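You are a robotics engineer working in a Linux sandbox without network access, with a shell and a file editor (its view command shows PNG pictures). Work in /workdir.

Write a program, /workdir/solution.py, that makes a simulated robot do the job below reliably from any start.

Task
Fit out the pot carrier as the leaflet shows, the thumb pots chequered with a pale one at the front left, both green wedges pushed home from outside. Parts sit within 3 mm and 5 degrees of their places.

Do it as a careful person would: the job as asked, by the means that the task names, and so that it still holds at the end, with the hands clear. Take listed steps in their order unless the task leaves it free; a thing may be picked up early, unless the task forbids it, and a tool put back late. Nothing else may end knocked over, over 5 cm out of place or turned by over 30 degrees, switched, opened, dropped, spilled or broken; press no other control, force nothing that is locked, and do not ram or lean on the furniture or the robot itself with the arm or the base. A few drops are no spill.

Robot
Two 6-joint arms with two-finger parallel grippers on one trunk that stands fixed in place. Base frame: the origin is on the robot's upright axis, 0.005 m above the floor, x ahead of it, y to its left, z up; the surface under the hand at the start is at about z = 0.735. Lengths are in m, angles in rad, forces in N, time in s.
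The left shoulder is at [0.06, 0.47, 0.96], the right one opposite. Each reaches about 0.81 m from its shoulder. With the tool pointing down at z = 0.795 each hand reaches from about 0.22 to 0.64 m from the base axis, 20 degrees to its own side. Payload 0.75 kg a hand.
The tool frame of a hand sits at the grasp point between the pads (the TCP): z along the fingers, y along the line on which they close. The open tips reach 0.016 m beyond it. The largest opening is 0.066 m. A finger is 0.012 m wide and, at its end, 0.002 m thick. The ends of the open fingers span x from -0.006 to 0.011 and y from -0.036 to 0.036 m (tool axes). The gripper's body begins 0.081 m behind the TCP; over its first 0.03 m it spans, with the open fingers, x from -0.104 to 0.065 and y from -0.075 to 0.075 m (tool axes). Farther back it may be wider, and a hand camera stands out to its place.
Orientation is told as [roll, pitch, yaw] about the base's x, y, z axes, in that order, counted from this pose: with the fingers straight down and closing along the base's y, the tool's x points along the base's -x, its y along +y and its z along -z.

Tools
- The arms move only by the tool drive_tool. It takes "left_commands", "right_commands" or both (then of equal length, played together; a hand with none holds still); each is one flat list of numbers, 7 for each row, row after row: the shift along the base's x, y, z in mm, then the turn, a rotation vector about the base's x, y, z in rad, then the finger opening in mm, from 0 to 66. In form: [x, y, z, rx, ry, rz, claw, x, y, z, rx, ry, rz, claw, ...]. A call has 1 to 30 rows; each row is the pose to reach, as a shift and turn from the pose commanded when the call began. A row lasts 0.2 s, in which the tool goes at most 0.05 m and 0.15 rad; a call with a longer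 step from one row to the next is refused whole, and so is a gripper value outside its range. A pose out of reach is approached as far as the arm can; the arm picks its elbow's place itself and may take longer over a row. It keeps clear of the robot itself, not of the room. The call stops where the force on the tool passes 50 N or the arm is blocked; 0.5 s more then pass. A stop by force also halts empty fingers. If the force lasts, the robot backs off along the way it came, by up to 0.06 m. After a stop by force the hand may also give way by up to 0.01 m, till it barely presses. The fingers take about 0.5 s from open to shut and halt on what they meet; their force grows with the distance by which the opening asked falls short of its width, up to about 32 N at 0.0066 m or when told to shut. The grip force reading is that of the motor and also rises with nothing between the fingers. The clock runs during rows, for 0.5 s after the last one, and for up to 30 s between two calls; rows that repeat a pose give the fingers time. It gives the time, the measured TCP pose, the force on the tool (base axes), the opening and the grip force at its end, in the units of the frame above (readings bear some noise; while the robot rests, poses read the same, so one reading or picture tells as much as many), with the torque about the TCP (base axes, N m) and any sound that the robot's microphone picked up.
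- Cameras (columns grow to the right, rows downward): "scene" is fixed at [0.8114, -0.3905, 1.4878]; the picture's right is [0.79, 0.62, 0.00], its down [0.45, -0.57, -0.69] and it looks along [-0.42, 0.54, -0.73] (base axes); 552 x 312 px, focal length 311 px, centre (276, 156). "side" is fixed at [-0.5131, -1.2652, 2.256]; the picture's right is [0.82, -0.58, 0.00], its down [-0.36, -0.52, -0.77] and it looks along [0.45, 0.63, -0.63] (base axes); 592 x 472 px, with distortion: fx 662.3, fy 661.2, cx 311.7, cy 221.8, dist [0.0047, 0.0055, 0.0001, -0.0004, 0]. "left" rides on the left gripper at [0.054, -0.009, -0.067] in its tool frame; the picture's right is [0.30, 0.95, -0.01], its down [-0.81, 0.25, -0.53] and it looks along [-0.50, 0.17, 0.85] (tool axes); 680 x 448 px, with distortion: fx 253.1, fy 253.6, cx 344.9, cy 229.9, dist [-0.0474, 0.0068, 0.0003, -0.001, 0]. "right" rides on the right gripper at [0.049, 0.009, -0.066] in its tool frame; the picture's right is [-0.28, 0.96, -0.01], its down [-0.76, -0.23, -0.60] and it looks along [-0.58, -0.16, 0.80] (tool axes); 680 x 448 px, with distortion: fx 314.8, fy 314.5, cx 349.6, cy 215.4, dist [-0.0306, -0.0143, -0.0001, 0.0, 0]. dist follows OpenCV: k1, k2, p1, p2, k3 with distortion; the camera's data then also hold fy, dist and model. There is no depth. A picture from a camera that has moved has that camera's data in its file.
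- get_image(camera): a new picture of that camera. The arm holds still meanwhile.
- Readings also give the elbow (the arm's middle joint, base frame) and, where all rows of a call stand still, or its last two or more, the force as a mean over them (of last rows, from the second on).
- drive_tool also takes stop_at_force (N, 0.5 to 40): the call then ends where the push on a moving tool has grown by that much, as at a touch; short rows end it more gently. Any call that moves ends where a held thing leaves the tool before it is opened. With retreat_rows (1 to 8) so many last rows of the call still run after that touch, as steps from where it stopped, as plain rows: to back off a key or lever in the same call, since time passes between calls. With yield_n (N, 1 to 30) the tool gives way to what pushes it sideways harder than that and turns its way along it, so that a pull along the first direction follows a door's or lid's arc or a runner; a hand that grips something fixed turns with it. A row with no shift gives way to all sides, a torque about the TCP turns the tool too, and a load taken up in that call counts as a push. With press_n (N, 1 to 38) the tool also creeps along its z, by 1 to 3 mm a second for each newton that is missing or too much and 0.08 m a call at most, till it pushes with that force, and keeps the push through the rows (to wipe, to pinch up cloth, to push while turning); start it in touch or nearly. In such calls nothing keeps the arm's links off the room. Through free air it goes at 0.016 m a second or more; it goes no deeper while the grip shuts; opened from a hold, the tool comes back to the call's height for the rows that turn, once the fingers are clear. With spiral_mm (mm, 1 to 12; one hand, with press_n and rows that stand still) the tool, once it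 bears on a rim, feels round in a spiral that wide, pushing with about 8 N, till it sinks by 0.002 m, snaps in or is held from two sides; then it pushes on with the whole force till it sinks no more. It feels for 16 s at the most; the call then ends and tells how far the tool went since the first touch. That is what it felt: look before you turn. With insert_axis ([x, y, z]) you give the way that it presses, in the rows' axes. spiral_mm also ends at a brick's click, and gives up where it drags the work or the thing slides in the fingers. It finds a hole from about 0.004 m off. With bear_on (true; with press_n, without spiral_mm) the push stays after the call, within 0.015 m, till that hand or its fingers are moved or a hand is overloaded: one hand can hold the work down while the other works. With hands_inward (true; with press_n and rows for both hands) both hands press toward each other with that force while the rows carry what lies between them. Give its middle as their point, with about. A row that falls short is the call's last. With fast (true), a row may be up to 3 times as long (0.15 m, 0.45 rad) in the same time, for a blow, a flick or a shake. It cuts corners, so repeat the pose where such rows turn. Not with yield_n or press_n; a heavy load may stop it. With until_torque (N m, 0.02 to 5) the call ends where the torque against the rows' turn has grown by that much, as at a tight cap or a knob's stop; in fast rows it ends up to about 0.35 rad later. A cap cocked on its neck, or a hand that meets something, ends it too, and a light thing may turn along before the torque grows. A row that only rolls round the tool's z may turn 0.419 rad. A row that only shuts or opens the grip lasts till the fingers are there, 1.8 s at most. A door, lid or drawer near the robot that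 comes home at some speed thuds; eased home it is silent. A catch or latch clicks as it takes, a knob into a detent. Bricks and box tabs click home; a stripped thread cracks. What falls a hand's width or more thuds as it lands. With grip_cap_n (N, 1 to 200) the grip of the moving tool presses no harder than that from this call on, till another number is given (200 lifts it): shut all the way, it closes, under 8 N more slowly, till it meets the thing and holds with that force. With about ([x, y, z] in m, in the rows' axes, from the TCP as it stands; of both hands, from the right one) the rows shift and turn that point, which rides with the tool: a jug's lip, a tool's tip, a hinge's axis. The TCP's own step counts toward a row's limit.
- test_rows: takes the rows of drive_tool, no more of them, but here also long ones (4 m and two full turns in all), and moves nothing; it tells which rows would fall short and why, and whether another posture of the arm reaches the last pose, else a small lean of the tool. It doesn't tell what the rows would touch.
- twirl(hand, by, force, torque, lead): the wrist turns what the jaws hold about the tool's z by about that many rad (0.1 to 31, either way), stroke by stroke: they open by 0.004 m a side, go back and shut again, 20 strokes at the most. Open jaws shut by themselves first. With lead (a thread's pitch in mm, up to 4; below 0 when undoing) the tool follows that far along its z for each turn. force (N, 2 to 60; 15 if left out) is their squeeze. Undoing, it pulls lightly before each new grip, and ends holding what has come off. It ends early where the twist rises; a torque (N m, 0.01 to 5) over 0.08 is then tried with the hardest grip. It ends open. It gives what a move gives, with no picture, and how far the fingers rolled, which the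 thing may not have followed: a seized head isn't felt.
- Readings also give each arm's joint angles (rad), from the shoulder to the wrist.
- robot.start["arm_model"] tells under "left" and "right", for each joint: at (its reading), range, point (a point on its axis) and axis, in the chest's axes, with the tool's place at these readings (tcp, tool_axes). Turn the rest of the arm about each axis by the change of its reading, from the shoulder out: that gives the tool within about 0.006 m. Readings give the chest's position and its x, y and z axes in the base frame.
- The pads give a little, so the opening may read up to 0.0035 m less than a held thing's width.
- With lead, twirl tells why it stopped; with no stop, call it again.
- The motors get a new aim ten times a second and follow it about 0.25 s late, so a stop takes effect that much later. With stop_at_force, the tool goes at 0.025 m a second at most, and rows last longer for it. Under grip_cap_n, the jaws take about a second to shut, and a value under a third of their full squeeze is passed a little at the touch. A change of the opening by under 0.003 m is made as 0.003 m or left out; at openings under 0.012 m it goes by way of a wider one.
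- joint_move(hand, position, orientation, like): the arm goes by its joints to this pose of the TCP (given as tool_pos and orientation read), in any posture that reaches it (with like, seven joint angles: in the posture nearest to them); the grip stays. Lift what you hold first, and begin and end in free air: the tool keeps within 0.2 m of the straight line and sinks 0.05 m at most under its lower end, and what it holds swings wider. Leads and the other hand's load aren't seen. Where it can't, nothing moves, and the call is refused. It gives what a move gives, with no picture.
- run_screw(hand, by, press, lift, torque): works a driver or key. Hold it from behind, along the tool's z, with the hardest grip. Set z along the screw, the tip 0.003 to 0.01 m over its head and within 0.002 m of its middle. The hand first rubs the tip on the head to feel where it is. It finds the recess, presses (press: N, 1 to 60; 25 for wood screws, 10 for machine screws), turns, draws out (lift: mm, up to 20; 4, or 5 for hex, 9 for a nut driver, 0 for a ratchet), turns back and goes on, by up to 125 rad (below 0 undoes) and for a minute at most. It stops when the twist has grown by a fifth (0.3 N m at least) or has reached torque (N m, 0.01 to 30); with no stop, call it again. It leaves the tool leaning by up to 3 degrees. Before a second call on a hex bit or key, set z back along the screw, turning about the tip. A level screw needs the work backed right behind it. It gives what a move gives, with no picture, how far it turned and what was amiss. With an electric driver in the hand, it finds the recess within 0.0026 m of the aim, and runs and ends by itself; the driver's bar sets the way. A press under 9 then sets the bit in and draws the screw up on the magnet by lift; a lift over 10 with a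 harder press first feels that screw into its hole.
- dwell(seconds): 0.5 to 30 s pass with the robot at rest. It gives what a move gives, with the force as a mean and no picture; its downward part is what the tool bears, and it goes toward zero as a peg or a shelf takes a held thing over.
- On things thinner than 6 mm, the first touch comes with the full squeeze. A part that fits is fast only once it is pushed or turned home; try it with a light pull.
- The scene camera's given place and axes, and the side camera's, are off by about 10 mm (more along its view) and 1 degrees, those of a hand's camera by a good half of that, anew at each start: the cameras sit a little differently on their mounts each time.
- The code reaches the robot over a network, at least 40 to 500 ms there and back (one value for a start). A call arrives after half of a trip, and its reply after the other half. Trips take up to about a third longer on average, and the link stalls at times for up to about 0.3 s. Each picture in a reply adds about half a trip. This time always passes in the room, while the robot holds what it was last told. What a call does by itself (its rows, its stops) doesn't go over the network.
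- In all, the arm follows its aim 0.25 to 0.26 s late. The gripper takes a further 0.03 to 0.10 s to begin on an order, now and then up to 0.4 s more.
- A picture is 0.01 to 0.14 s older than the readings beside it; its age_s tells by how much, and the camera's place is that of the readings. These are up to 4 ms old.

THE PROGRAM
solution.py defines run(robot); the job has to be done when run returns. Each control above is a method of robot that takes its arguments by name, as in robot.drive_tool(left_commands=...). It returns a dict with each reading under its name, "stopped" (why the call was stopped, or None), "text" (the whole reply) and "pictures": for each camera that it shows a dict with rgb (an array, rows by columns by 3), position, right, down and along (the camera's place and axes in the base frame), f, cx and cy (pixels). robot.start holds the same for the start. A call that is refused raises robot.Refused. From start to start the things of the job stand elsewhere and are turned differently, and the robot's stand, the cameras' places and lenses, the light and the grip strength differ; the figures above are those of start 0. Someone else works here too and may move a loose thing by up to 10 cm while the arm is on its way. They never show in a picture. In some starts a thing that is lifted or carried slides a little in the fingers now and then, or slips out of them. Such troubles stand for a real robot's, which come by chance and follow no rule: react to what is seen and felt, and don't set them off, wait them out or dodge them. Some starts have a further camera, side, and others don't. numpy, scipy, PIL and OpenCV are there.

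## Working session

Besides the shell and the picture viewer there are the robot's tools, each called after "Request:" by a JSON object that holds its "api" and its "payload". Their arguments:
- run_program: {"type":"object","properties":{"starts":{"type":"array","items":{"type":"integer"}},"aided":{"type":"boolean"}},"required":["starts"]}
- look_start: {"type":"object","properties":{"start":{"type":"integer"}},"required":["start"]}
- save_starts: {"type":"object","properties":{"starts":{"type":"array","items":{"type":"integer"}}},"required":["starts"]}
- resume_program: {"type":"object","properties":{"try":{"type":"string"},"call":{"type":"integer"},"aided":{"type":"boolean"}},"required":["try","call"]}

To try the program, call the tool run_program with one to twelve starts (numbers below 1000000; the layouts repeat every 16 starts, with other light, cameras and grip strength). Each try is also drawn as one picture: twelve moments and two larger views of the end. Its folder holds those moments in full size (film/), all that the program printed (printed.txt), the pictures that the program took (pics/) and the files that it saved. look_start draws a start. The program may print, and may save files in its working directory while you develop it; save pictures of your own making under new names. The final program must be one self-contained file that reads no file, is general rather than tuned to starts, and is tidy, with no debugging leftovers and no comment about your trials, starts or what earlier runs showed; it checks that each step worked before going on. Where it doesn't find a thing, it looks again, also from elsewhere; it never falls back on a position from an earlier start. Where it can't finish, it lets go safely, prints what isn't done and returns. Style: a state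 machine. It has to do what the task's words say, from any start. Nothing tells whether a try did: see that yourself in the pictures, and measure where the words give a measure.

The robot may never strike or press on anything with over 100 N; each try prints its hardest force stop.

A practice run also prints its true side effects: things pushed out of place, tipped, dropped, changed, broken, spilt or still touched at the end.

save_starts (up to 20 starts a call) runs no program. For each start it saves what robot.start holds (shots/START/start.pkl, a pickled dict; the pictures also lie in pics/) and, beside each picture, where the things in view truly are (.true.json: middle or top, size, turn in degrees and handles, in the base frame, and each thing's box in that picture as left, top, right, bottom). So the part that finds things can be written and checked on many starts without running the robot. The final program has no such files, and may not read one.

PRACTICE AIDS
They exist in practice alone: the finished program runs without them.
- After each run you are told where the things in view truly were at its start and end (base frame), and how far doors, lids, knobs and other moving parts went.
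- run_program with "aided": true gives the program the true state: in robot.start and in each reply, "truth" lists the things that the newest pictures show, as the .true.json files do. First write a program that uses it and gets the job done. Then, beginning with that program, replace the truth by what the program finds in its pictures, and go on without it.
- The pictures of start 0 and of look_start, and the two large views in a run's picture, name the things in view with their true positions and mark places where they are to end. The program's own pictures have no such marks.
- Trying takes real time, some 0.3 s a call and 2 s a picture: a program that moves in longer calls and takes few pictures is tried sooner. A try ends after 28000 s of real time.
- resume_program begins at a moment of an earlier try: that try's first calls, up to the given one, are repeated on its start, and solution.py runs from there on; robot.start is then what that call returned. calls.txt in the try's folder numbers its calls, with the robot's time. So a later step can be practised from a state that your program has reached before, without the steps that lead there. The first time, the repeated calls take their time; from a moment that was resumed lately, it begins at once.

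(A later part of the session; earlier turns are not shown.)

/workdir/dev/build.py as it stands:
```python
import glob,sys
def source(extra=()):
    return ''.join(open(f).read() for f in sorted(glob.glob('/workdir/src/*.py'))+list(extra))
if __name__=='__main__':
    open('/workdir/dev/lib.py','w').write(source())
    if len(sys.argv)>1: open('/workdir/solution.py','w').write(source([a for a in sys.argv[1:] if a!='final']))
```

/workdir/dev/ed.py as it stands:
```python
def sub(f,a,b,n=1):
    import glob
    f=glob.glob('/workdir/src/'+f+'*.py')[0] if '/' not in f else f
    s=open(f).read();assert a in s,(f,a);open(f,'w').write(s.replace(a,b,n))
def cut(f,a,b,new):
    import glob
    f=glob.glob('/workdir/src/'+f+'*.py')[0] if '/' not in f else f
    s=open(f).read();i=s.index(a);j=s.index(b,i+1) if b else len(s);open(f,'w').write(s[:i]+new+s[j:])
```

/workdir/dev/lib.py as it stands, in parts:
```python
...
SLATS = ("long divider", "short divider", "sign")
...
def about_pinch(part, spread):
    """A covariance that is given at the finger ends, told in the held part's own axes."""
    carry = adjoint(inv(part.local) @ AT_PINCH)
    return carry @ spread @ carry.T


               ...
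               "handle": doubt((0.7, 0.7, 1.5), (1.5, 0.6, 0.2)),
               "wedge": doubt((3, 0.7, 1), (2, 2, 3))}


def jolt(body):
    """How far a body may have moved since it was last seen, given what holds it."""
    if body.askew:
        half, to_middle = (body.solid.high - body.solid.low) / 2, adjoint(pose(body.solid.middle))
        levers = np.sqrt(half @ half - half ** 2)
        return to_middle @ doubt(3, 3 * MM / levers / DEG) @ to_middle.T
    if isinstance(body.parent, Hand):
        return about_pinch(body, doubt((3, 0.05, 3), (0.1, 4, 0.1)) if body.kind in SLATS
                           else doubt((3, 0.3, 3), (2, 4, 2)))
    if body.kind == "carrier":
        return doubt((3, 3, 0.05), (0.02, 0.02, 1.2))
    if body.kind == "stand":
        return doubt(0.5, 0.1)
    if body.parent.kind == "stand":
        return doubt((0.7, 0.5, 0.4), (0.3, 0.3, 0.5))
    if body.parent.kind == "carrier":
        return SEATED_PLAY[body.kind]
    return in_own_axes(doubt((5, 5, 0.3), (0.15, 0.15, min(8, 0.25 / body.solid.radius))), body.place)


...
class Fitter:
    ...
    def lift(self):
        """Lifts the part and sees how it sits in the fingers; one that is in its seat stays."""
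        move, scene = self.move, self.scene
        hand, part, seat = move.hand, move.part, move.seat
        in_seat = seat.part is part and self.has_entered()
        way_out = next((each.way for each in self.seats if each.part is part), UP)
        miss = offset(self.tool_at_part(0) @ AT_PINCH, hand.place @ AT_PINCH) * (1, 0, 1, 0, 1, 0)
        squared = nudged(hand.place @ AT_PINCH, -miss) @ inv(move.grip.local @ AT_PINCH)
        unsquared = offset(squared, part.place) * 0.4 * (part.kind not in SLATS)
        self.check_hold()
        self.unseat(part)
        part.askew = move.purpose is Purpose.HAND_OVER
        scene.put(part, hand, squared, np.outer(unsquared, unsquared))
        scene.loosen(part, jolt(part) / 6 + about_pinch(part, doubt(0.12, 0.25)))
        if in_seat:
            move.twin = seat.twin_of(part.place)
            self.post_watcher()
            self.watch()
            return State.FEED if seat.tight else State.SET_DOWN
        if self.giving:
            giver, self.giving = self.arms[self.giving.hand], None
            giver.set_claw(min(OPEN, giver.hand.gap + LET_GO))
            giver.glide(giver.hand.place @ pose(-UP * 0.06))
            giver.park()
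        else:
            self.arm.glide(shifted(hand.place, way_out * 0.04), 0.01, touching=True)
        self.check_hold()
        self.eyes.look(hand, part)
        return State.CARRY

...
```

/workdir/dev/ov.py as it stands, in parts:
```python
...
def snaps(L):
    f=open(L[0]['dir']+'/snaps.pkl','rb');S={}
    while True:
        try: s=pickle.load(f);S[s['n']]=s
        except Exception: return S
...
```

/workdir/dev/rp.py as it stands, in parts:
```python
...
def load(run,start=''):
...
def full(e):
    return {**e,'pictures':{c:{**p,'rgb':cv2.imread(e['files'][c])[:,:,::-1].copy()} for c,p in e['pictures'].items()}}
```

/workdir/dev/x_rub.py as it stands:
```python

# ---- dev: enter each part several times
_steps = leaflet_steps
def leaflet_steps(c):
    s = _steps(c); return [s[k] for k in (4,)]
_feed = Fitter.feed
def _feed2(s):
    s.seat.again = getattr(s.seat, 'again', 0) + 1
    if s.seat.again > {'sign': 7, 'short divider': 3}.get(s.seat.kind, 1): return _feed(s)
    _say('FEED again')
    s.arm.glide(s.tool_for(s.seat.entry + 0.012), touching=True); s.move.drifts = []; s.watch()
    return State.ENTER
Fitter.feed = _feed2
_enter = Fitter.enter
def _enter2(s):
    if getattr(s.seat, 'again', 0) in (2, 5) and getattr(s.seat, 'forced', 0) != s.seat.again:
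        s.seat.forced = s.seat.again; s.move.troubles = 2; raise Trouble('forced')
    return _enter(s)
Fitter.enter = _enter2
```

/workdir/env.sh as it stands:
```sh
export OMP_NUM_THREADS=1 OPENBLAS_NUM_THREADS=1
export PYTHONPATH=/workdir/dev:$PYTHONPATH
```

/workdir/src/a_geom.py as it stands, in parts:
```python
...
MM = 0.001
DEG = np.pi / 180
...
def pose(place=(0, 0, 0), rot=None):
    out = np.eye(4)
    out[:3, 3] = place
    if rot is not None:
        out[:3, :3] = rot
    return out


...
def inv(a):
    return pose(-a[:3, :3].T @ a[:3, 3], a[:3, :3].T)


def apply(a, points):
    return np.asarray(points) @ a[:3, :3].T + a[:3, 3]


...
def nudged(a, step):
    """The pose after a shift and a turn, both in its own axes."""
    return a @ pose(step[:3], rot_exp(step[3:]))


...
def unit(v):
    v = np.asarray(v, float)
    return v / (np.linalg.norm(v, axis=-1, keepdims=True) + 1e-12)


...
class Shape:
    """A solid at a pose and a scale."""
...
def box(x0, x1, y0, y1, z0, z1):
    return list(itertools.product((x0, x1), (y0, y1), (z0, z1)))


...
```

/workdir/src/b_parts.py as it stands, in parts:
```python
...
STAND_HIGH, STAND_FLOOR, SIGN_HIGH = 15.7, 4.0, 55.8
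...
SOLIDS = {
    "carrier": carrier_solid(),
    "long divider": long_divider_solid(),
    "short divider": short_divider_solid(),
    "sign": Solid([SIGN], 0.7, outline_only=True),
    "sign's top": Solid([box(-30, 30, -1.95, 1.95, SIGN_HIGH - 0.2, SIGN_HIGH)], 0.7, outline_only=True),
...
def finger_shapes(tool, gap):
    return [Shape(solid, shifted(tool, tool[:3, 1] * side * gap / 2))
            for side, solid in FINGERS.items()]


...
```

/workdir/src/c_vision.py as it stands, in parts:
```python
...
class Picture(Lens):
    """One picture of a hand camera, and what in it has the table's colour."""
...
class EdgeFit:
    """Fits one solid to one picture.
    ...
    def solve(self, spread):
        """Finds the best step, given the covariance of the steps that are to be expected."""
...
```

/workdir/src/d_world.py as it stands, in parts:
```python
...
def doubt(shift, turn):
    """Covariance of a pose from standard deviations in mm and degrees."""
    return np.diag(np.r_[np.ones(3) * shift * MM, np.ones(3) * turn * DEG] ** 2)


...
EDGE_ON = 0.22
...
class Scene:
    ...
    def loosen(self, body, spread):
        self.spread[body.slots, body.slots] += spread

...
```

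```bash
cd /workdir && cat dev/ov.py dev/rec.py dev/rp.py; grep -n "sign" src/b_parts.py; sed -n '/^class EdgeFit/,$p' src/c_vision.py
```

```text
# ov.py run start n[p][,n...] [zoom] [cols] [kind]: pictures with the believed edges; with kind, cropped round the nearest such body
from tr import *
import rp
def snaps(L):
    f=open(L[0]['dir']+'/snaps.pkl','rb');S={}
    while True:
        try: s=pickle.load(f);S[s['n']]=s
        except Exception: return S
if __name__=='__main__':
  L=rp.load(sys.argv[1],sys.argv[2]);S=snaps(L);ims=[];z=float(sys.argv[4]) if len(sys.argv)>4 else 1
  for a in sys.argv[3].split(','):
    n=min(S,key=lambda k:abs(k-int(a.rstrip('p'))));e=[e for e in L if e['n']==n][0];c=e['kw']['camera'];p=Picture(rp.full(e)['pictures'][c]);s=S[n];F=[]
    sh=[Shape(SOLIDS[k],inv(s['camera'])@T,s['scale']) for k,T,_ in s['bodies']];fi=[(x,0) for T,g in s['hands'].values() for x in finger_shapes(inv(s['camera'])@T,g)]
    for (k,T,seen),me in zip(s['bodies'],sh):
        if a[-1]!='p': F.append((EdgeFit(p,SOLIDS[k],me.place,s['scale'],[(x,0) for x in sh if x is not me]+fi),(0,0,255) if k=='carrier' else (255,0,0) if seen else (255,255,0)))
    im=draw(p,F,z)
    if len(sys.argv)>6:
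        me=min([x for x,b in zip(sh,s['bodies']) if b[0].startswith(sys.argv[6])],key=lambda x:min(np.linalg.norm(x.middle-(inv(s['camera'])@T)[:3,3]) for T,g in s['hands'].values()))
        u=(p.size-p.project(me.middle))*z;x,y=np.clip(u-(170,150),0,np.array(im.shape[1::-1])-(340,300)).astype(int);im=im[y:y+300,x:x+340].copy()
    cv2.putText(im,str(n)+c[0],(3,15),0,.5,(255,255,0));ims.append(im)
  grid(ims,int(sys.argv[5]) if len(sys.argv)>5 else 2)


# ---- dev recorder
import pickle as _pk, time as _tm, traceback as _tb
np.set_printoptions(suppress=True, linewidth=200)
class _Rec:
    def __init__(s, robot):
        s.r = robot; s.start = robot.start; s.Refused = robot.Refused; s.f = open('log.pkl', 'wb'); s.n = 0; s.wall = 0
        s.put('start', {}, robot.start)
    def put(s, name, kw, r):
        e = {k: v for k, v in r.items() if k != 'pictures'}
        e['pictures'] = {c: {k: v for k, v in p.items() if k != 'rgb'} for c, p in r.get('pictures', {}).items()}
        e.update(call=name, kw=kw, n=s.n); _pk.dump(e, s.f); s.f.flush()
    def __getattr__(s, name):
        def f(**kw):
            t = _tm.time(); s.n += 1; r = getattr(s.r, name)(**kw); s.wall += _tm.time() - t; s.put(name, kw, r); return r
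        return f
_run = run
def run(robot):
    global REC
    REC = _Rec(robot); t = _tm.time()
    try: _run(REC)
    except Exception: print(_tb.format_exc()[-1500:])
    print('calls', REC.n, 'wall %.0f robot %.0f cpu %.0f' % (_tm.time() - t, REC.wall, _tm.process_time()))
import pickle,glob,cv2,os
def load(run,start=''):
    d=glob.glob(f'/workdir/runs/{int(run):03d}_start{start if start!="" else "*"}')[0];f=open(d+'/log.pkl','rb');L=[]
    while True:
        try: L.append(pickle.load(f))
        except Exception: break
    fs=sorted(glob.glob(d+'/pics/*.png'),key=lambda f:int(os.path.basename(f).split('_')[0]))
    L[0]['files']={c:f'{d}/pics/000_{c}.png' for c in L[0]['pictures']};fs=[f for f in fs if not os.path.basename(f).startswith('000_')]
    for e,f in zip([e for e in L if e['call']=='get_image'],fs): e['files']={e['kw']['camera']:f}
    L[0]['start']=int(d.split('start')[-1].split('_')[0]);L[0]['dir']=d
    return L
def full(e):
    return {**e,'pictures':{c:{**p,'rgb':cv2.imread(e['files'][c])[:,:,::-1].copy()} for c,p in e['pictures'].items()}}
19:    """x runs along the carrier, and the sign's holder is on the front, at -y."""
90:    "sign": Solid([SIGN], 0.7, outline_only=True),
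91:    "sign's top": Solid([box(-30, 30, -1.95, 1.95, SIGN_HIGH - 0.2, SIGN_HIGH)], 0.7, outline_only=True),
92:    "sign's side": Solid([box(29.8, 30, -1.95, 1.95, 0, SIGN_HIGH)], 0.7, outline_only=True),
94:    "sign in stand": Solid([STAND, SIGN + UP * STAND_FLOOR], outline_only=True),
99:COUNTS = {"handle": 1, "long divider": 1, "pot": 8, "short divider": 3, "sign": 1, "wedge": 2}
class EdgeFit:
    """Fits one solid to one picture.

    A step has seven numbers: a shift and a turn in the solid's own axes, and a change of scale.
    """

    PIXEL_VARIANCE = 0.7 ** 2
    BEVEL = 0.3 * MM

    def __init__(self, picture, solid, seen_as, scale, screens=(), usable=None):
        self.picture, self.solid, self.seen_as, self.scale = picture, solid, seen_as, scale
        self.screens = screens
        self.usable = np.ones(len(solid.points), bool) if usable is None else usable
        self.step = np.zeros(7)
        self.share = self.snug = self.merit = 0.0
        self.chosen = self._visible(self.step)
        self.count = len(self.chosen)
        self.information, self.pull, self.stiffness = np.zeros((7, 7)), np.zeros(7), None

    def _placed(self, step, chosen):
        place, scale = nudged(self.seen_as, step[:6]), self.scale + step[6]
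        points = apply(place, self.solid.points[chosen] * scale)
        pixels = self.picture.project(points)
        along = self.solid.along[chosen] @ place[:3, :3].T
        return place, scale, points, pixels, self.picture.project(points + along * MM) - pixels

    def _visible(self, step, most=420):
        solid, chosen = self.solid, np.flatnonzero(self.usable)
        place, scale, points, pixels, along = self._placed(step, chosen)
        density = solid.rank[chosen] / (np.linalg.norm(along, axis=1) + 1e-9)
        shown = self.picture.inside(pixels) & (points[:, 2] > 0.02) & (density < 0.45)
        if shown.sum() > 3 * most:
            shown &= density < np.sort(density[shown])[3 * most]
        chosen, points, density = chosen[shown], points[shown], density[shown]
        lifted = solid.points[chosen] + solid.outward[chosen] * 0.1 * MM
        free = solid.hit(inv(place)[:3, 3] / scale, lifted) > (9 if solid.outline_only else 1)
        for shape, grown in self.screens:
            nearer = points[free] - unit(points[free]) * (1.5 * MM + 2 * grown)
            free[free] = ~shape.hides(np.zeros(3), nearer, grown)
        return chosen[free][np.argsort(density[free])[:most]]

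    def _linearised(self, step, chosen):
        """Pixels, outward normals, and how far a step moves each pixel along its normal."""
        place, scale, points, pixels, along = self._placed(step, chosen)
        normals = unit(along[:, ::-1] * (-1, 1))
        moved = self.picture.project(points[:, None] + place[:3, :3].T * 1e-5) - pixels[:, None]
        slope = (moved * normals[:, None]).sum(2) / 1e-5
        sign = np.where((slope * self.solid.outward[chosen]).sum(1) < 0, -1, 1)[:, None]
        slope, own = slope * sign, self.solid.points[chosen]
        rows = np.c_[slope, np.cross(own * scale, slope), (slope * own).sum(1)]
        return pixels, normals * sign, rows

    def _rough_scores(self, steps, chosen, bins, blur):
        own = (self.solid.points[chosen] * (self.scale + steps[:, 6, None, None]))
        turns = self.seen_as[:3, :3] @ Rotation.from_rotvec(steps[:, 3:6]).as_matrix()
        points = own @ turns.transpose(0, 2, 1) + apply(self.seen_as, steps[:, :3])[:, None]
        pixels = self.picture.project(points.astype(np.float32))
        at = np.clip(pixels + 0.5, 0, self.picture.size - 1).astype(int)
        return self.picture.edge_maps(blur)[bins, at[..., 1], at[..., 0]].mean(1) / 255

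    def _search(self, spread, rows, normals):
        """A few distinct steps within the spread at which edges line up roughly."""
        random = np.random.default_rng(0)
        chosen, bins = self.chosen[:110], bin_of(normals[:110])
        root = np.linalg.cholesky(spread)
        sizes, axes = np.linalg.svd(rows @ root / np.sqrt(len(rows)), full_matrices=False)[1:]
        root = root @ axes.T
        blurs = [b for b in (5, 2.5, 1.2) if b < sizes[0] * 0.7] or [1.2]
        number = int(np.clip(25 * np.prod(np.maximum(1, 1.5 * sizes / blurs[0])), 150, 4000))
        tries = random.normal(size=(number, 7)) * np.where(sizes > 0.4 * blurs[0], 1.3, 0.2)
        for blur in np.repeat(blurs, 2):
            scores = (self._rough_scores(tries @ root.T, chosen, bins, blur)
                      - 0.002 * (tries ** 2).sum(1))
            tries, kept = tries[np.argsort(-scores)[:200]], []
            while len(tries) and len(kept) < 8:
                kept.append(tries[0])
                tries = tries[np.linalg.norm((tries - tries[0]) * sizes, axis=1) > 1.3 * blur]
            jolts = random.normal(size=(40, 1, 7)) * np.minimum(0.45 * blur / (sizes + 1e-9), 0.5)
            jolts[0] = 0
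            tries = (np.array(kept) + jolts).reshape(-1, 7)
        return np.array(kept[:3]) @ root.T

    def _refined(self, step, stiffness, first_reach):
        chosen = self._visible(step) if step.any() else self.chosen
        if len(chosen) < 12:
            return None
        for reach, widths in ((first_reach, (first_reach / 2, first_reach / 3, 1.0)),
                              (2.5, (0.9, 0.7, 0.7))):
            pixels, normals, rows = self._linearised(step, chosen)
            places, sure = self.picture.steps_across(pixels, normals, reach)
            blur = np.hypot(1, self.BEVEL * np.linalg.norm(rows[:, :3], axis=1, keepdims=True))
            places, rows = places / blur, rows / blur
            change, each = np.zeros(7), np.arange(len(rows))
            for width in widths:
                misses = places - (rows @ change)[:, None]
                weights = sure / (1 + (misses / width) ** 2) ** 2
                best = weights.argmax(1)
                weighted = rows.T * weights[each, best] / self.PIXEL_VARIANCE
                information = weighted @ rows
                pull = weighted @ places[each, best]
                change = np.linalg.solve(information + stiffness, pull - stiffness @ step)
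            pull = pull + information @ step
            step = step + change
        misses = places - (rows @ change)[:, None]
        met = (np.minimum(1, 4 * sure) * np.clip(2 - np.abs(misses) / 0.7, 0, 1)).max(1)
        ways = np.abs(self.solid.along[chosen]).argmax(1)
        share = np.average(met, weights=(np.bincount(ways)[ways] + 8.0) ** -0.6)
        snug = (np.minimum(1, 4 * sure) * np.exp(-2 * misses ** 2)).max(1).mean()
        merit = share - step @ stiffness @ step / (60 + 2 * len(chosen))
        return merit, share, snug, step, information, pull, len(chosen)

    def solve(self, spread):
        """Finds the best step, given the covariance of the steps that are to be expected."""
        if self.count < 12:
            return self
        spread = spread + np.eye(7) * 1e-11
        _, normals, rows = self._linearised(np.zeros(7), self.chosen)
        doubt = np.percentile(np.sqrt(((rows @ spread) * rows).sum(1)), 90)
        starts = [np.zeros(7)] + (list(self._search(spread, rows, normals)) if doubt > 1.6 else [])
        self.stiffness = np.linalg.inv(spread)
        found = [f for f in (self._refined(s, self.stiffness, 4.0) for s in starts) if f]
        if found:
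            (self.merit, self.share, self.snug, self.step, self.information, self.pull,
             self.count) = max(found, key=lambda f: f[0])
        return self
```

```bash
cd /workdir && . env.sh && cat > dev/pull.py <<'E'
from ov import *
np.set_printoptions(precision=2,suppress=True,linewidth=200,sign=' ')
for s in sys.argv[2:]:
    L=rp.load(sys.argv[1],s);S=snaps(L);E={e['n']:e for e in L};T=[l.split() for l in open(L[0]['dir']+'/trace.txt')]
    ns=[int(T[i-1][0]) for i,t in enumerate(T) if t[1]=='dip' and T[i-1][1]=='look' and any(w.startswith('si') for w in T[i-1])]
    out={0:[],1:[]}
    for n in ns[::max(1,len(ns)//8)]:
        for k,m in enumerate((n-1,n)):
            if m not in S: continue
            sn=S[m];c=E[m]['kw']['camera'];p=Picture(rp.full(E[m])['pictures'][c]);B={b[0]:b[1] for b in sn['bodies']}
            H=min((h[0] for h in sn['hands'].values()),key=lambda h:np.linalg.norm((h-B['sign'])[:3,3]));P=inv(H)@B['sign']
            y=np.array([0,np.sign(P[1,1]),0.]);z=unit(P[:3,2]*(1,0,1));P=pose(P[:3,3]*(1,0,1),np.c_[np.cross(y,z),y,z]);place=H@P
            eye=apply(inv(place),sn['camera'][:3,3]);kind='sign'
            if abs(unit(eye)[1])<EDGE_ON: kind="sign's top"
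            sc=[(Shape(SOLIDS[b[0]],inv(sn['camera'])@b[1],sn['scale']),0) for b in sn['bodies'] if b[0]!='sign']+[(x,.001) for Tt,g in sn['hands'].values() for x in finger_shapes(inv(sn['camera'])@Tt,g)]
            f=EdgeFit(p,SOLIDS[kind],inv(sn['camera'])@place,sn['scale'],sc).solve(np.pad(doubt((.5,1,.5),(.001,.5,.001)) if k==0 else doubt((1,1,1),(.001,1,.001)),(0,1)))
            out[k].append([*f.step[:3]/MM,f.step[4]/DEG,f.share,f.count,*eye/MM,kind=='sign'])
    for k in (0,1): print(s,'own' if k==0 else 'wat',np.median(out[k],0),'sd',np.std(out[k],0)[:4])
E
cd dev && python3 pull.py 28 98 109 111 115; sed -n 1,60p ../src/b_parts.py | grep -n -i "sign\|holder"; sed -n 60,90p ../src/b_parts.py | grep -i sign
```

```text
98 own [  0.07  -0.1   -0.09   0.07   0.87 240.   -50.05  -9.87 125.79   0.  ] sd [ 0.12  0.03  0.09  0.13]
98 wat [  -1.1     1.26   -0.57   -0.61    0.98  119.    217.52 -170.21  114.82    1.  ] sd [ 0.29  0.22  0.24  0.2 ]
109 own [  0.1   -0.12   0.03   0.01   0.68  90.   -64.86 -15.05 111.27   0.  ] sd [ 0.09  0.1   0.11  0.16]
109 wat [  -0.38    1.82   -0.4    -0.1     0.96  150.    107.57 -250.23  112.91    1.  ] sd [ 0.35  1.03  0.19  0.16]
111 own [  0.09  -0.35   0.05  -0.05   0.78  63.   -52.77 -18.84 105.05   0.  ] sd [ 0.05  0.12  0.16  0.05]
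111 wat [  -0.41    1.6    -0.34   -0.      1.    139.     77.71 -259.18  103.78    1.  ] sd [ 0.21  0.2   0.09  0.11]
115 own [ -0.35  -0.03  -0.07   0.47   0.93 216.    13.13  15.61 150.3    0.  ] sd [ 0.3   0.11  0.13  0.4 ]
115 wat [  -0.61    1.44   -0.96   -0.47    0.96  111.    165.69 -170.82  175.8     1.  ] sd [ 0.56  1.28  0.13  0.55]
14:SIGN_SLOT = -70.25
15:STAND_HIGH, STAND_FLOOR, SIGN_HIGH = 15.7, 4.0, 55.8
19:    """x runs along the carrier, and the sign's holder is on the front, at -y."""
SIGN = np.array(box(-30, 30, -1.95, 1.95, 0, SIGN_HIGH))
    "sign": Solid([SIGN], 0.7, outline_only=True),
```

```bash
cd /workdir && . env.sh && cat > dev/pull2.py <<'E'
from ov import *
np.set_printoptions(precision=2,suppress=True,linewidth=200,sign=' ')
for s in sys.argv[2:]:
    L=rp.load(sys.argv[1],s);S=snaps(L);E={e['n']:e for e in L};T=[l.split() for l in open(L[0]['dir']+'/trace.txt')]
    ns=[int(T[i-1][0]) for i,t in enumerate(T) if t[1]=='dip' and T[i-1][1]=='look' and any(w.startswith('si') for w in T[i-1])]
    out=[]
    for m in ns[::max(1,len(ns)//6)]:
            sn=S[m];c=E[m]['kw']['camera'];p=Picture(rp.full(E[m])['pictures'][c]);B={b[0]:b[1] for b in sn['bodies']}
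            H=min((h[0] for h in sn['hands'].values()),key=lambda h:np.linalg.norm((h-B['sign'])[:3,3]));P=inv(H)@B['sign']
            y=np.array([0,np.sign(P[1,1]),0.]);z=unit(P[:3,2]*(1,0,1));P=pose(P[:3,3]*(1,0,1),np.c_[np.cross(y,z),y,z]);place=H@P
            eye=apply(inv(place),sn['camera'][:3,3]);kind='sign'
            sc=[(Shape(SOLIDS[b[0]],inv(sn['camera'])@b[1],sn['scale']),0) for b in sn['bodies'] if b[0]!='sign']+[(x,.001) for Tt,g in sn['hands'].values() for x in finger_shapes(inv(sn['camera'])@Tt,g)]
            so=SOLIDS[kind];f=EdgeFit(p,so,inv(sn['camera'])@place,sn['scale'],sc).solve(np.pad(doubt((1,.001,1),(.001,1,.001)),(0,1)));place=nudged(place,f.step[:6]);r=[]
            for ax,al in ((0,2),(2,0)):
                v=[]
                for sg in (-1,1):
                    us=(np.abs(so.along[:,al])>.9)&((so.points[:,ax]-so.middle[ax])*sg>0);d=np.full(3,.001);d[ax]=1
                    g=EdgeFit(p,so,inv(sn['camera'])@place,sn['scale'],sc,us).solve(np.pad(doubt(d,.001),(0,1)));v.append(g.step[ax]/MM if g.share>.6 else np.nan)
                r.append(v[1]-v[0])
            out.append([*r,*eye/MM,sn['scale']])
    print(s,np.nanmedian(out,0),'sd',np.nanstd(out,0)[:2])
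E
cd dev && python3 pull2.py 28 98 109 111 115 2>/dev/null; python3 pull2.py 26 105 106 109 111 112 113 114 115 2>/dev/null; python3 pull2.py 23 88 89 90 91 92 93 94 95 2>/dev/null; sed -n 10,60p ../src/b_parts.py
```

```text
98 [  -1.21   -0.39  217.41 -169.58  116.44    0.98] sd [ 0.08  0.5 ]
109 [  -0.64   -0.64  107.57 -250.67  113.95    0.97] sd [ 0.09  0.1 ]
111 [  -0.38   -0.69   78.51 -256.3   104.23    0.93] sd [ 0.1   0.52]
115 [  -0.95   -0.85  165.74 -171.85  174.7     0.99] sd [ 0.11  0.15]
HANDLE_THICK = 11.8
DIVIDER_HIGH, NOTCH = 29.5, 14.3
POT_RIM, POT_HIGH, POT_WALL, POT_TAPER = 61.35, 67.6, 3.73, 0.083
WEDGE_NECK = -5.8
SIGN_SLOT = -70.25
STAND_HIGH, STAND_FLOOR, SIGN_HIGH = 15.7, 4.0, 55.8


def carrier_solid():
    """x runs along the carrier, and the sign's holder is on the front, at -y."""
    quarter = [
        box(0, POST_IN, 62.1, 67.4, FLOOR, RIM),
        box(124.1, POST_IN, 0, 62.1, FLOOR, RIM),
        box(4.75, PITCH - 4.75, 58.2, 62.1, FLOOR, RIM),
        box(PITCH + 4.75, 124.1, 58.2, 62.1, FLOOR, RIM),
        box(120.2, 124.1, 4.75, 58.2, FLOOR, RIM),
        box(POST_IN, POST_OUT, 4.7, 10, 136.4, 147.3),
    ]
    end = [
        box(POST_IN, POST_OUT, -15.8, 15.8, 0, SHOULDER_TOP),
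        box(POST_IN, POST_OUT, -10, 10, SHOULDER_TOP, 136.4),
        box(POST_IN, POST_OUT, -10, 10, 147.3, 154.4) + layer(131.4, 137.4, -8, 8, TENON_TOP),
        box(30.9, 39, -73.1, -67.4, 0, RIM),
        box(25.1, 39, -76.9, -73.1, 0, RIM),
    ]
    bottom = box(-POST_IN, POST_IN, -67.4, 67.4, 0, FLOOR)
    return Solid([bottom] + mirrored(mirrored(quarter, 1) + end, 0))


def long_divider_solid():
    teeth = [box(4.75, PITCH - 4.75, -3.9, 3.9, NOTCH, DIVIDER_HIGH),
             box(PITCH + 4.75, 123.2, -3.9, 3.9, NOTCH, DIVIDER_HIGH)]
    return Solid([box(-123.2, 123.2, -3.9, 3.9, 0, NOTCH)] + mirrored(teeth, 0), 0.7)


def short_divider_solid():
    feet = mirrored([box(4.75, 61.2, -3.9, 3.9, 0, 15.3)], 0)
    return Solid([box(-61.2, 61.2, -3.9, 3.9, 15.3, DIVIDER_HIGH)] + feet, 0.7)


def pot_solid():
    """A tapered square tube with horns and feet; its keyholes look along x."""
    def half(z):
        return 15.7 + POT_TAPER * z, 16.32 + POT_TAPER * z

    def end_wall(z, corner=None):
        a, b = half(z)
        return layer(a - POT_WALL, a, -b if corner is None else b - corner, b, z)

    def side_wall(z, corner=None):
        a, b = np.subtract(half(z), (POT_WALL, 0))
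```

```bash
cd /workdir/dev && . ../env.sh && python3 - <<'E'
import rp
for s in (98,109,111,115):
    L=rp.load(28,s)
    for t in L[0]['truth'] if isinstance(L[0]['truth'],list) else L[0]['truth'].items():
        if 'sign' in str(t)[:60] or 'carrier' in str(t)[:60]: print(s,str(t)[:260])
E
grep -n "sign" ../src/g_plan.py ../src/e_search.py; sed -n 76,90p ../src/b_parts.py
```

```text
98 {'name': 'pot carrier', 'centre': [0.471, 0.221, 0.825], 'size': [0.274, 0.142, 0.154], 'yaw': -118.0, 'tilt': 0, 'foot_top_z': [0.748, 0.902]}
98 {'name': 'black sign', 'centre': [0.294, 0.512, 0.78], 'size': [0.059, 0.004, 0.055], 'yaw': -97.0, 'tilt': 0, 'foot_top_z': [0.752, 0.807]}
98 {'name': 'carrier handle', 'centre': [0.325, 0.226, 0.754], 'size': [0.33, 0.033, 0.012], 'yaw': -99.0, 'tilt': 0, 'foot_top_z': [0.748, 0.76]}
109 {'name': 'pot carrier', 'centre': [0.442, 0.177, 0.823], 'size': [0.272, 0.141, 0.152], 'yaw': -90.0, 'tilt': 0, 'foot_top_z': [0.746, 0.899]}
109 {'name': 'black sign', 'centre': [0.273, 0.483, 0.777], 'size': [0.058, 0.004, 0.055], 'yaw': -94.0, 'tilt': 0, 'foot_top_z': [0.75, 0.805]}
109 {'name': 'carrier handle', 'centre': [0.328, 0.212, 0.752], 'size': [0.327, 0.033, 0.012], 'yaw': -93.0, 'tilt': 0, 'foot_top_z': [0.746, 0.758]}
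111 {'name': 'pot carrier', 'centre': [0.452, 0.135, 0.816], 'size': [0.259, 0.134, 0.145], 'yaw': -94.0, 'tilt': 0, 'foot_top_z': [0.743, 0.888]}
111 {'name': 'black sign', 'centre': [0.305, 0.464, 0.773], 'size': [0.056, 0.004, 0.052], 'yaw': -96.0, 'tilt': 0, 'foot_top_z': [0.747, 0.799]}
111 {'name': 'carrier handle', 'centre': [0.338, 0.17, 0.749], 'size': [0.312, 0.032, 0.011], 'yaw': -94.0, 'tilt': 0, 'foot_top_z': [0.743, 0.754]}
115 {'name': 'pot carrier', 'centre': [0.5, 0.206, 0.815], 'size': [0.277, 0.144, 0.155], 'yaw': 77.0, 'tilt': 0, 'foot_top_z': [0.737, 0.892]}
115 {'name': 'black sign', 'centre': [0.3, 0.487, 0.769], 'size': [0.06, 0.004, 0.056], 'yaw': -97.0, 'tilt': 0, 'foot_top_z': [0.741, 0.797]}
115 {'name': 'carrier handle', 'centre': [0.356, 0.206, 0.743], 'size': [0.334, 0.034, 0.012], 'yaw': -107.0, 'tilt': 0, 'foot_top_z': [0.737, 0.749]}
../src/g_plan.py:52:    seats.append(seat("sign", "sign", 0, SIGN_SLOT, FLOOR, 0, RIM - FLOOR))
../src/g_plan.py:99:        "sign": [((x, 0, SIGN_HIGH - 17.5), Y_AXIS, 3.9, (x / 20) ** 2) for x in (-14, 0, 14)],
../src/g_plan.py:118:    spots = {"sign": (12, 22), "short divider": (22, 36, 50), "long divider": (20, 42, 84)}[kind]
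../src/g_plan.py:120:    if kind == "sign":
../src/g_plan.py:334:    A taker that can't seat the part stands it on the table. The sign can't stand, so it is then
../src/g_plan.py:341:        if part.kind == "sign":
../src/e_search.py:7:SLATS = ("long divider", "short divider", "sign")
../src/e_search.py:66:        return np.where(on_table, np.sign(np.round(votes)), -1)
../src/e_search.py:182:    """How many times brighter than its face the words on the upper half of a supposed sign are."""
../src/e_search.py:192:    """The pose of a supposed sign, turned so that its lettering is at its top; None without any."""
../src/e_search.py:193:    views = [fit.picture for fit in fullest_views(scene, pictures, "sign", place)]
../src/e_search.py:194:    middle = pose(SOLIDS["sign"].middle * scene.scale)
../src/e_search.py:196:    place = fitted_askew(scene, pictures, "sign", max(turned, key=lambda way: lettering(views, way)))
../src/e_search.py:206:    if kind == "sign":
../src/e_search.py:236:    others = scene.shapes(scene.of_kind("stand") if kind == "sign" else ())

def wedge_solid():
    """The point is at +x."""
    point = list(itertools.product((21.3,), (-2.1, 2.1), (1.8, 7.0)))
    return Solid([box(-21.3, WEDGE_NECK, -9.8, 9.8, 0, 8.8),
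                  box(WEDGE_NECK, 15.3, -3.95, 3.95, 0, 8.8) + point], 0.6)


STAND = box(-47.5, 47.5, -12, 12, 0, STAND_HIGH)
SIGN = np.array(box(-30, 30, -1.95, 1.95, 0, SIGN_HIGH))
SOLIDS = {
    "carrier": carrier_solid(),
    "long divider": long_divider_solid(),
    "short divider": short_divider_solid(),
    "sign": Solid([SIGN], 0.7, outline_only=True),
```

```bash
cd /workdir && . env.sh && python3 - <<'E'
import sys; sys.path.insert(0,'dev')
from ed import *
sub('b_','SIGN = np.array(box(-30, 30, -1.95, 1.95, 0, SIGN_HIGH))','SIGN = np.array(box(-29.9, 29.9, -1.6, 1.6, 0.35, SIGN_HIGH))  # as its rounded edges make it look')
sub('h_','''    if isinstance(body.parent, Hand):
        return about_pinch(body, doubt((3, 0.05, 3), (0.1, 4, 0.1)) if body.kind in SLATS
                           else doubt((3, 0.3, 3), (2, 4, 2)))
''','''    if isinstance(body.parent, Hand):
        across, tilt = PLAY_BETWEEN_PADS.get(body.kind, (0.3, 2))
        return about_pinch(body, doubt((3, across, 3), (tilt, 4, tilt)))
''')
sub('h_','''               "wedge": doubt((3, 0.7, 1), (2, 2, 3))}
''','''               "wedge": doubt((3, 0.7, 1), (2, 2, 3))}
PLAY_BETWEEN_PADS = {"long divider": (0.05, 0.1), "short divider": (0.05, 0.1), "sign": (0.03, 0.02)}
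''')
sub('i_','''        scene.loosen(part, jolt(part) / 6 + about_pinch(part, doubt(0.12, 0.25)))
''','''        scene.loosen(part, jolt(part) / 6 + about_pinch(part, doubt(0.12, 0.25 * (part.kind != "sign"))))
''')
E
python3 dev/build.py && python3 dev/build.py dev/hooks.py dev/x_rub.py dev/rec.py && df -h /workdir | tail -1
```

```text
/dev/vda        252G   18G   64G  22% /
```

Request:
{"api": "run_program", "payload": {"starts": [98,109,111,115], "aided": true}}

```text
start 98: the program ran to its end; ended at 471 s after 299 calls; force stops 0; side effects: none; picture: runs/029_start98/film.png
truly, at the start (base frame, m): pot carrier middle [0.471, 0.221, 0.825], turned -118.0 degrees; long divider middle [0.45, 0.425, 0.767], turned -7.0 degrees; black sign middle [0.294, 0.512, 0.78], turned -97.0 degrees; short divider middle [0.393, 0.476, 0.766], turned 176.0 degrees; short divider middle [0.615, 0.488, 0.763], turned -145.0 degrees; short divider middle [0.381, 0.587, 0.763], turned 114.0 degrees; pale thumb pot middle [0.554, -0.124, 0.782], turned -104.0 degrees; dark thumb pot middle [0.244, -0.094, 0.782], turned -140.0 degrees; dark thumb pot middle [0.347, -0.032, 0.782], turned -96.0 degrees; pale thumb pot middle [0.327, -0.11, 0.782], turned 168.0 degrees; pale thumb pot middle [0.409, -0.037, 0.782], turned -98.0 degrees; dark thumb pot middle [0.351, 0.036, 0.782], turned -110.0 degrees; dark thumb pot middle [0.246, 0.006, 0.782], turned -74.0 degrees; pale thumb pot middle [0.517, 0.051, 0.782], turned -83.0 degrees; carrier handle middle [0.325, 0.226, 0.754], turned -99.0 degrees; locking wedge middle [0.267, 0.285, 0.753], turned -94.0 degrees
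truly, at the end (base frame, m): pot carrier middle [0.47, 0.222, 0.825], turned -117.0 degrees; long divider middle [0.45, 0.425, 0.767], turned -7.0 degrees; black sign middle [0.413, 0.25, 0.784], turned 63.0 degrees; short divider middle [0.393, 0.476, 0.766], turned 176.0 degrees; short divider middle [0.615, 0.488, 0.763], turned -145.0 degrees; short divider middle [0.381, 0.587, 0.763], turned 114.0 degrees; pale thumb pot middle [0.554, -0.124, 0.782], turned -104.0 degrees; dark thumb pot middle [0.244, -0.094, 0.782], turned -140.0 degrees; dark thumb pot middle [0.347, -0.032, 0.782], turned -96.0 degrees; pale thumb pot middle [0.327, -0.11, 0.782], turned 168.0 degrees; pale thumb pot middle [0.409, -0.037, 0.782], turned -98.0 degrees; dark thumb pot middle [0.351, 0.036, 0.782], turned -110.0 degrees; dark thumb pot middle [0.246, 0.006, 0.782], turned -74.0 degrees; pale thumb pot middle [0.517, 0.051, 0.782], turned -83.0 degrees; carrier handle middle [0.325, 0.226, 0.754], turned -99.0 degrees; locking wedge middle [0.267, 0.285, 0.753], turned -94.0 degrees
enter: forced
enter: forced
The pot carrier is fitted out.
calls 299 wall 589 robot 524 cpu 49

start 109: the program ran to its end; ended at 717 s after 481 calls; force stops 0; side effects: none; picture: runs/029_start109/film.png
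truly, at the start (base frame, m): pot carrier middle [0.442, 0.177, 0.823], turned -90.0 degrees; long divider middle [0.44, 0.575, 0.761], turned 8.0 degrees; black sign middle [0.273, 0.483, 0.777], turned -94.0 degrees; short divider middle [0.287, 0.319, 0.761], turned -98.0 degrees; short divider middle [0.577, 0.341, 0.761], turned 107.0 degrees; short divider middle [0.443, 0.538, 0.765], turned -4.0 degrees; pale thumb pot middle [0.326, -0.1, 0.78], turned -6.0 degrees; dark thumb pot middle [0.265, -0.158, 0.78], turned -100.0 degrees; dark thumb pot middle [0.286, -0.044, 0.78], turned -75.0 degrees; pale thumb pot middle [0.356, -0.017, 0.78], turned -100.0 degrees; pale thumb pot middle [0.441, -0.055, 0.78], turned 15.0 degrees; dark thumb pot middle [0.569, 0.013, 0.78], turned -118.0 degrees; dark thumb pot middle [0.54, -0.133, 0.78], turned -80.0 degrees; pale thumb pot middle [0.515, -0.065, 0.78], turned -78.0 degrees; carrier handle middle [0.328, 0.212, 0.752], turned -93.0 degrees; locking wedge middle [0.269, 0.219, 0.751], turned -120.0 degrees
truly, at the end (base frame, m): pot carrier middle [0.439, 0.177, 0.823], turned -90.0 degrees; long divider middle [0.44, 0.575, 0.761], turned 8.0 degrees; black sign middle [0.375, 0.176, 0.781], turned 91.0 degrees; short divider middle [0.287, 0.319, 0.761], turned -98.0 degrees; short divider middle [0.577, 0.341, 0.761], turned 107.0 degrees; short divider middle [0.443, 0.538, 0.765], turned -4.0 degrees; pale thumb pot middle [0.326, -0.1, 0.78], turned -6.0 degrees; dark thumb pot middle [0.265, -0.158, 0.78], turned -100.0 degrees; dark thumb pot middle [0.286, -0.044, 0.78], turned -75.0 degrees; pale thumb pot middle [0.356, -0.017, 0.78], turned -100.0 degrees; pale thumb pot middle [0.441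, -0.055, 0.78], turned 15.0 degrees; dark thumb pot middle [0.569, 0.013, 0.78], turned -118.0 degrees; dark thumb pot middle [0.54, -0.133, 0.78], turned -80.0 degrees; pale thumb pot middle [0.515, -0.065, 0.78], turned -78.0 degrees; carrier handle middle [0.328, 0.212, 0.752], turned -93.0 degrees; locking wedge middle [0.269, 0.219, 0.751], turned -120.0 degrees
enter: the sign has slid in the fingers
carry: the sign has slid in the fingers
carry: the sign has slid in the fingers
lift: the sign is not in the fingers
enter: the sign has slid in the fingers
enter: the sign has slid in the fingers
enter: forced
carry: the sign has slid in the fingers
enter: forced
The pot carrier is fitted out.
calls 481 wall 881 robot 806 cpu 61

start 111: the program ran to its end; ended at 418 s after 272 calls; force stops 0; side effects: none; picture: runs/029_start111/film.png
truly, at the start (base frame, m): pot carrier middle [0.452, 0.135, 0.816], turned -94.0 degrees; long divider middle [0.574, 0.419, 0.757], turned -110.0 degrees; black sign middle [0.305, 0.464, 0.773], turned -96.0 degrees; short divider middle [0.566, 0.122, 0.757], turned -93.0 degrees; short divider middle [0.266, 0.255, 0.757], turned -100.0 degrees; short divider middle [0.352, 0.571, 0.757], turned 128.0 degrees; pale thumb pot middle [0.261, -0.087, 0.775], turned -114.0 degrees; dark thumb pot middle [0.422, -0.135, 0.775], turned -149.0 degrees; dark thumb pot middle [0.398, -0.075, 0.775], turned -152.0 degrees; pale thumb pot middle [0.336, -0.154, 0.775], turned -95.0 degrees; pale thumb pot middle [0.474, -0.054, 0.775], turned -111.0 degrees; dark thumb pot middle [0.245, 0.005, 0.775], turned -96.0 degrees; dark thumb pot middle [0.533, -0.159, 0.775], turned -87.0 degrees; pale thumb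 pot middle [0.589, -0.079, 0.775], turned 64.0 degrees; carrier handle middle [0.338, 0.17, 0.749], turned -94.0 degrees; locking wedge middle [0.299, 0.19, 0.747], turned -74.0 degrees
truly, at the end (base frame, m): pot carrier middle [0.449, 0.135, 0.816], turned -94.0 degrees; long divider middle [0.574, 0.419, 0.757], turned -110.0 degrees; black sign middle [0.388, 0.139, 0.776], turned 86.0 degrees; short divider middle [0.566, 0.122, 0.757], turned -93.0 degrees; short divider middle [0.266, 0.255, 0.757], turned -100.0 degrees; short divider middle [0.352, 0.571, 0.757], turned 128.0 degrees; pale thumb pot middle [0.261, -0.087, 0.775], turned -114.0 degrees; dark thumb pot middle [0.422, -0.135, 0.775], turned -149.0 degrees; dark thumb pot middle [0.398, -0.075, 0.775], turned -152.0 degrees; pale thumb pot middle [0.336, -0.154, 0.775], turned -95.0 degrees; pale thumb pot middle [0.474, -0.054, 0.775], turned -111.0 degrees; dark thumb pot middle [0.245, 0.005, 0.775], turned -96.0 degrees; dark thumb pot middle [0.533, -0.159, 0.775], turned -87.0 degrees; pale thumb pot middle [0.589, -0.079, 0.775], turned 64.0 degrees; carrier handle middle [0.338, 0.17, 0.749], turned -94.0 degrees; locking wedge middle [0.299, 0.19, 0.747], turned -74.0 degrees
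enter: forced
enter: forced
The pot carrier is fitted out.
calls 272 wall 542 robot 483 cpu 44

start 115: the program ran to its end; ended at 660 s after 442 calls; force stops 0; side effects: none; picture: runs/029_start115/film.png
truly, at the start (base frame, m): pot carrier middle [0.5, 0.206, 0.815], turned 77.0 degrees; long divider middle [0.456, 0.4, 0.756], turned -7.0 degrees; black sign middle [0.3, 0.487, 0.769], turned -97.0 degrees; short divider middle [0.461, 0.445, 0.756], turned -7.0 degrees; short divider middle [0.532, 0.526, 0.752], turned -95.0 degrees; short divider middle [0.348, 0.59, 0.752], turned 60.0 degrees; pale thumb pot middle [0.278, -0.003, 0.771], turned -102.0 degrees; dark thumb pot middle [0.242, -0.129, 0.771], turned -70.0 degrees; dark thumb pot middle [0.354, -0.117, 0.771], turned 132.0 degrees; pale thumb pot middle [0.52, -0.094, 0.771], turned -116.0 degrees; pale thumb pot middle [0.416, 0.02, 0.771], turned -85.0 degrees; dark thumb pot middle [0.438, -0.108, 0.771], turned -112.0 degrees; dark thumb pot middle [0.354, -0.018, 0.771], turned -102.0 degrees; pale thumb pot middle [0.515, -0.178, 0.771], turned -109.0 degrees; carrier handle middle [0.356, 0.206, 0.743], turned -107.0 degrees; locking wedge middle [0.289, 0.331, 0.741], turned -84.0 degrees
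truly, at the end (base frame, m): pot carrier middle [0.494, 0.205, 0.815], turned 78.0 degrees; long divider middle [0.456, 0.4, 0.756], turned -7.0 degrees; black sign middle [0.558, 0.191, 0.773], turned -101.0 degrees; short divider middle [0.461, 0.445, 0.756], turned -7.0 degrees; short divider middle [0.532, 0.526, 0.752], turned -95.0 degrees; short divider middle [0.348, 0.59, 0.752], turned 60.0 degrees; pale thumb pot middle [0.278, -0.003, 0.771], turned -102.0 degrees; dark thumb pot middle [0.242, -0.129, 0.771], turned -70.0 degrees; dark thumb pot middle [0.354, -0.117, 0.771], turned 132.0 degrees; pale thumb pot middle [0.52, -0.094, 0.771], turned -116.0 degrees; pale thumb pot middle [0.416, 0.02, 0.771], turned -85.0 degrees; dark thumb pot middle [0.438, -0.108, 0.771], turned -112.0 degrees; dark thumb pot middle [0.354, -0.018, 0.771], turned -102.0 degrees; pale thumb pot middle [0.515, -0.178, 0.771], turned -109.0 degrees; carrier handle middle [0.356, 0.206, 0.743], turned -107.0 degrees; locking wedge middle [0.289, 0.331, 0.741], turned -84.0 degrees
enter: forced
enter: forced
The pot carrier is fitted out.
calls 442 wall 804 robot 736 cpu 55
```

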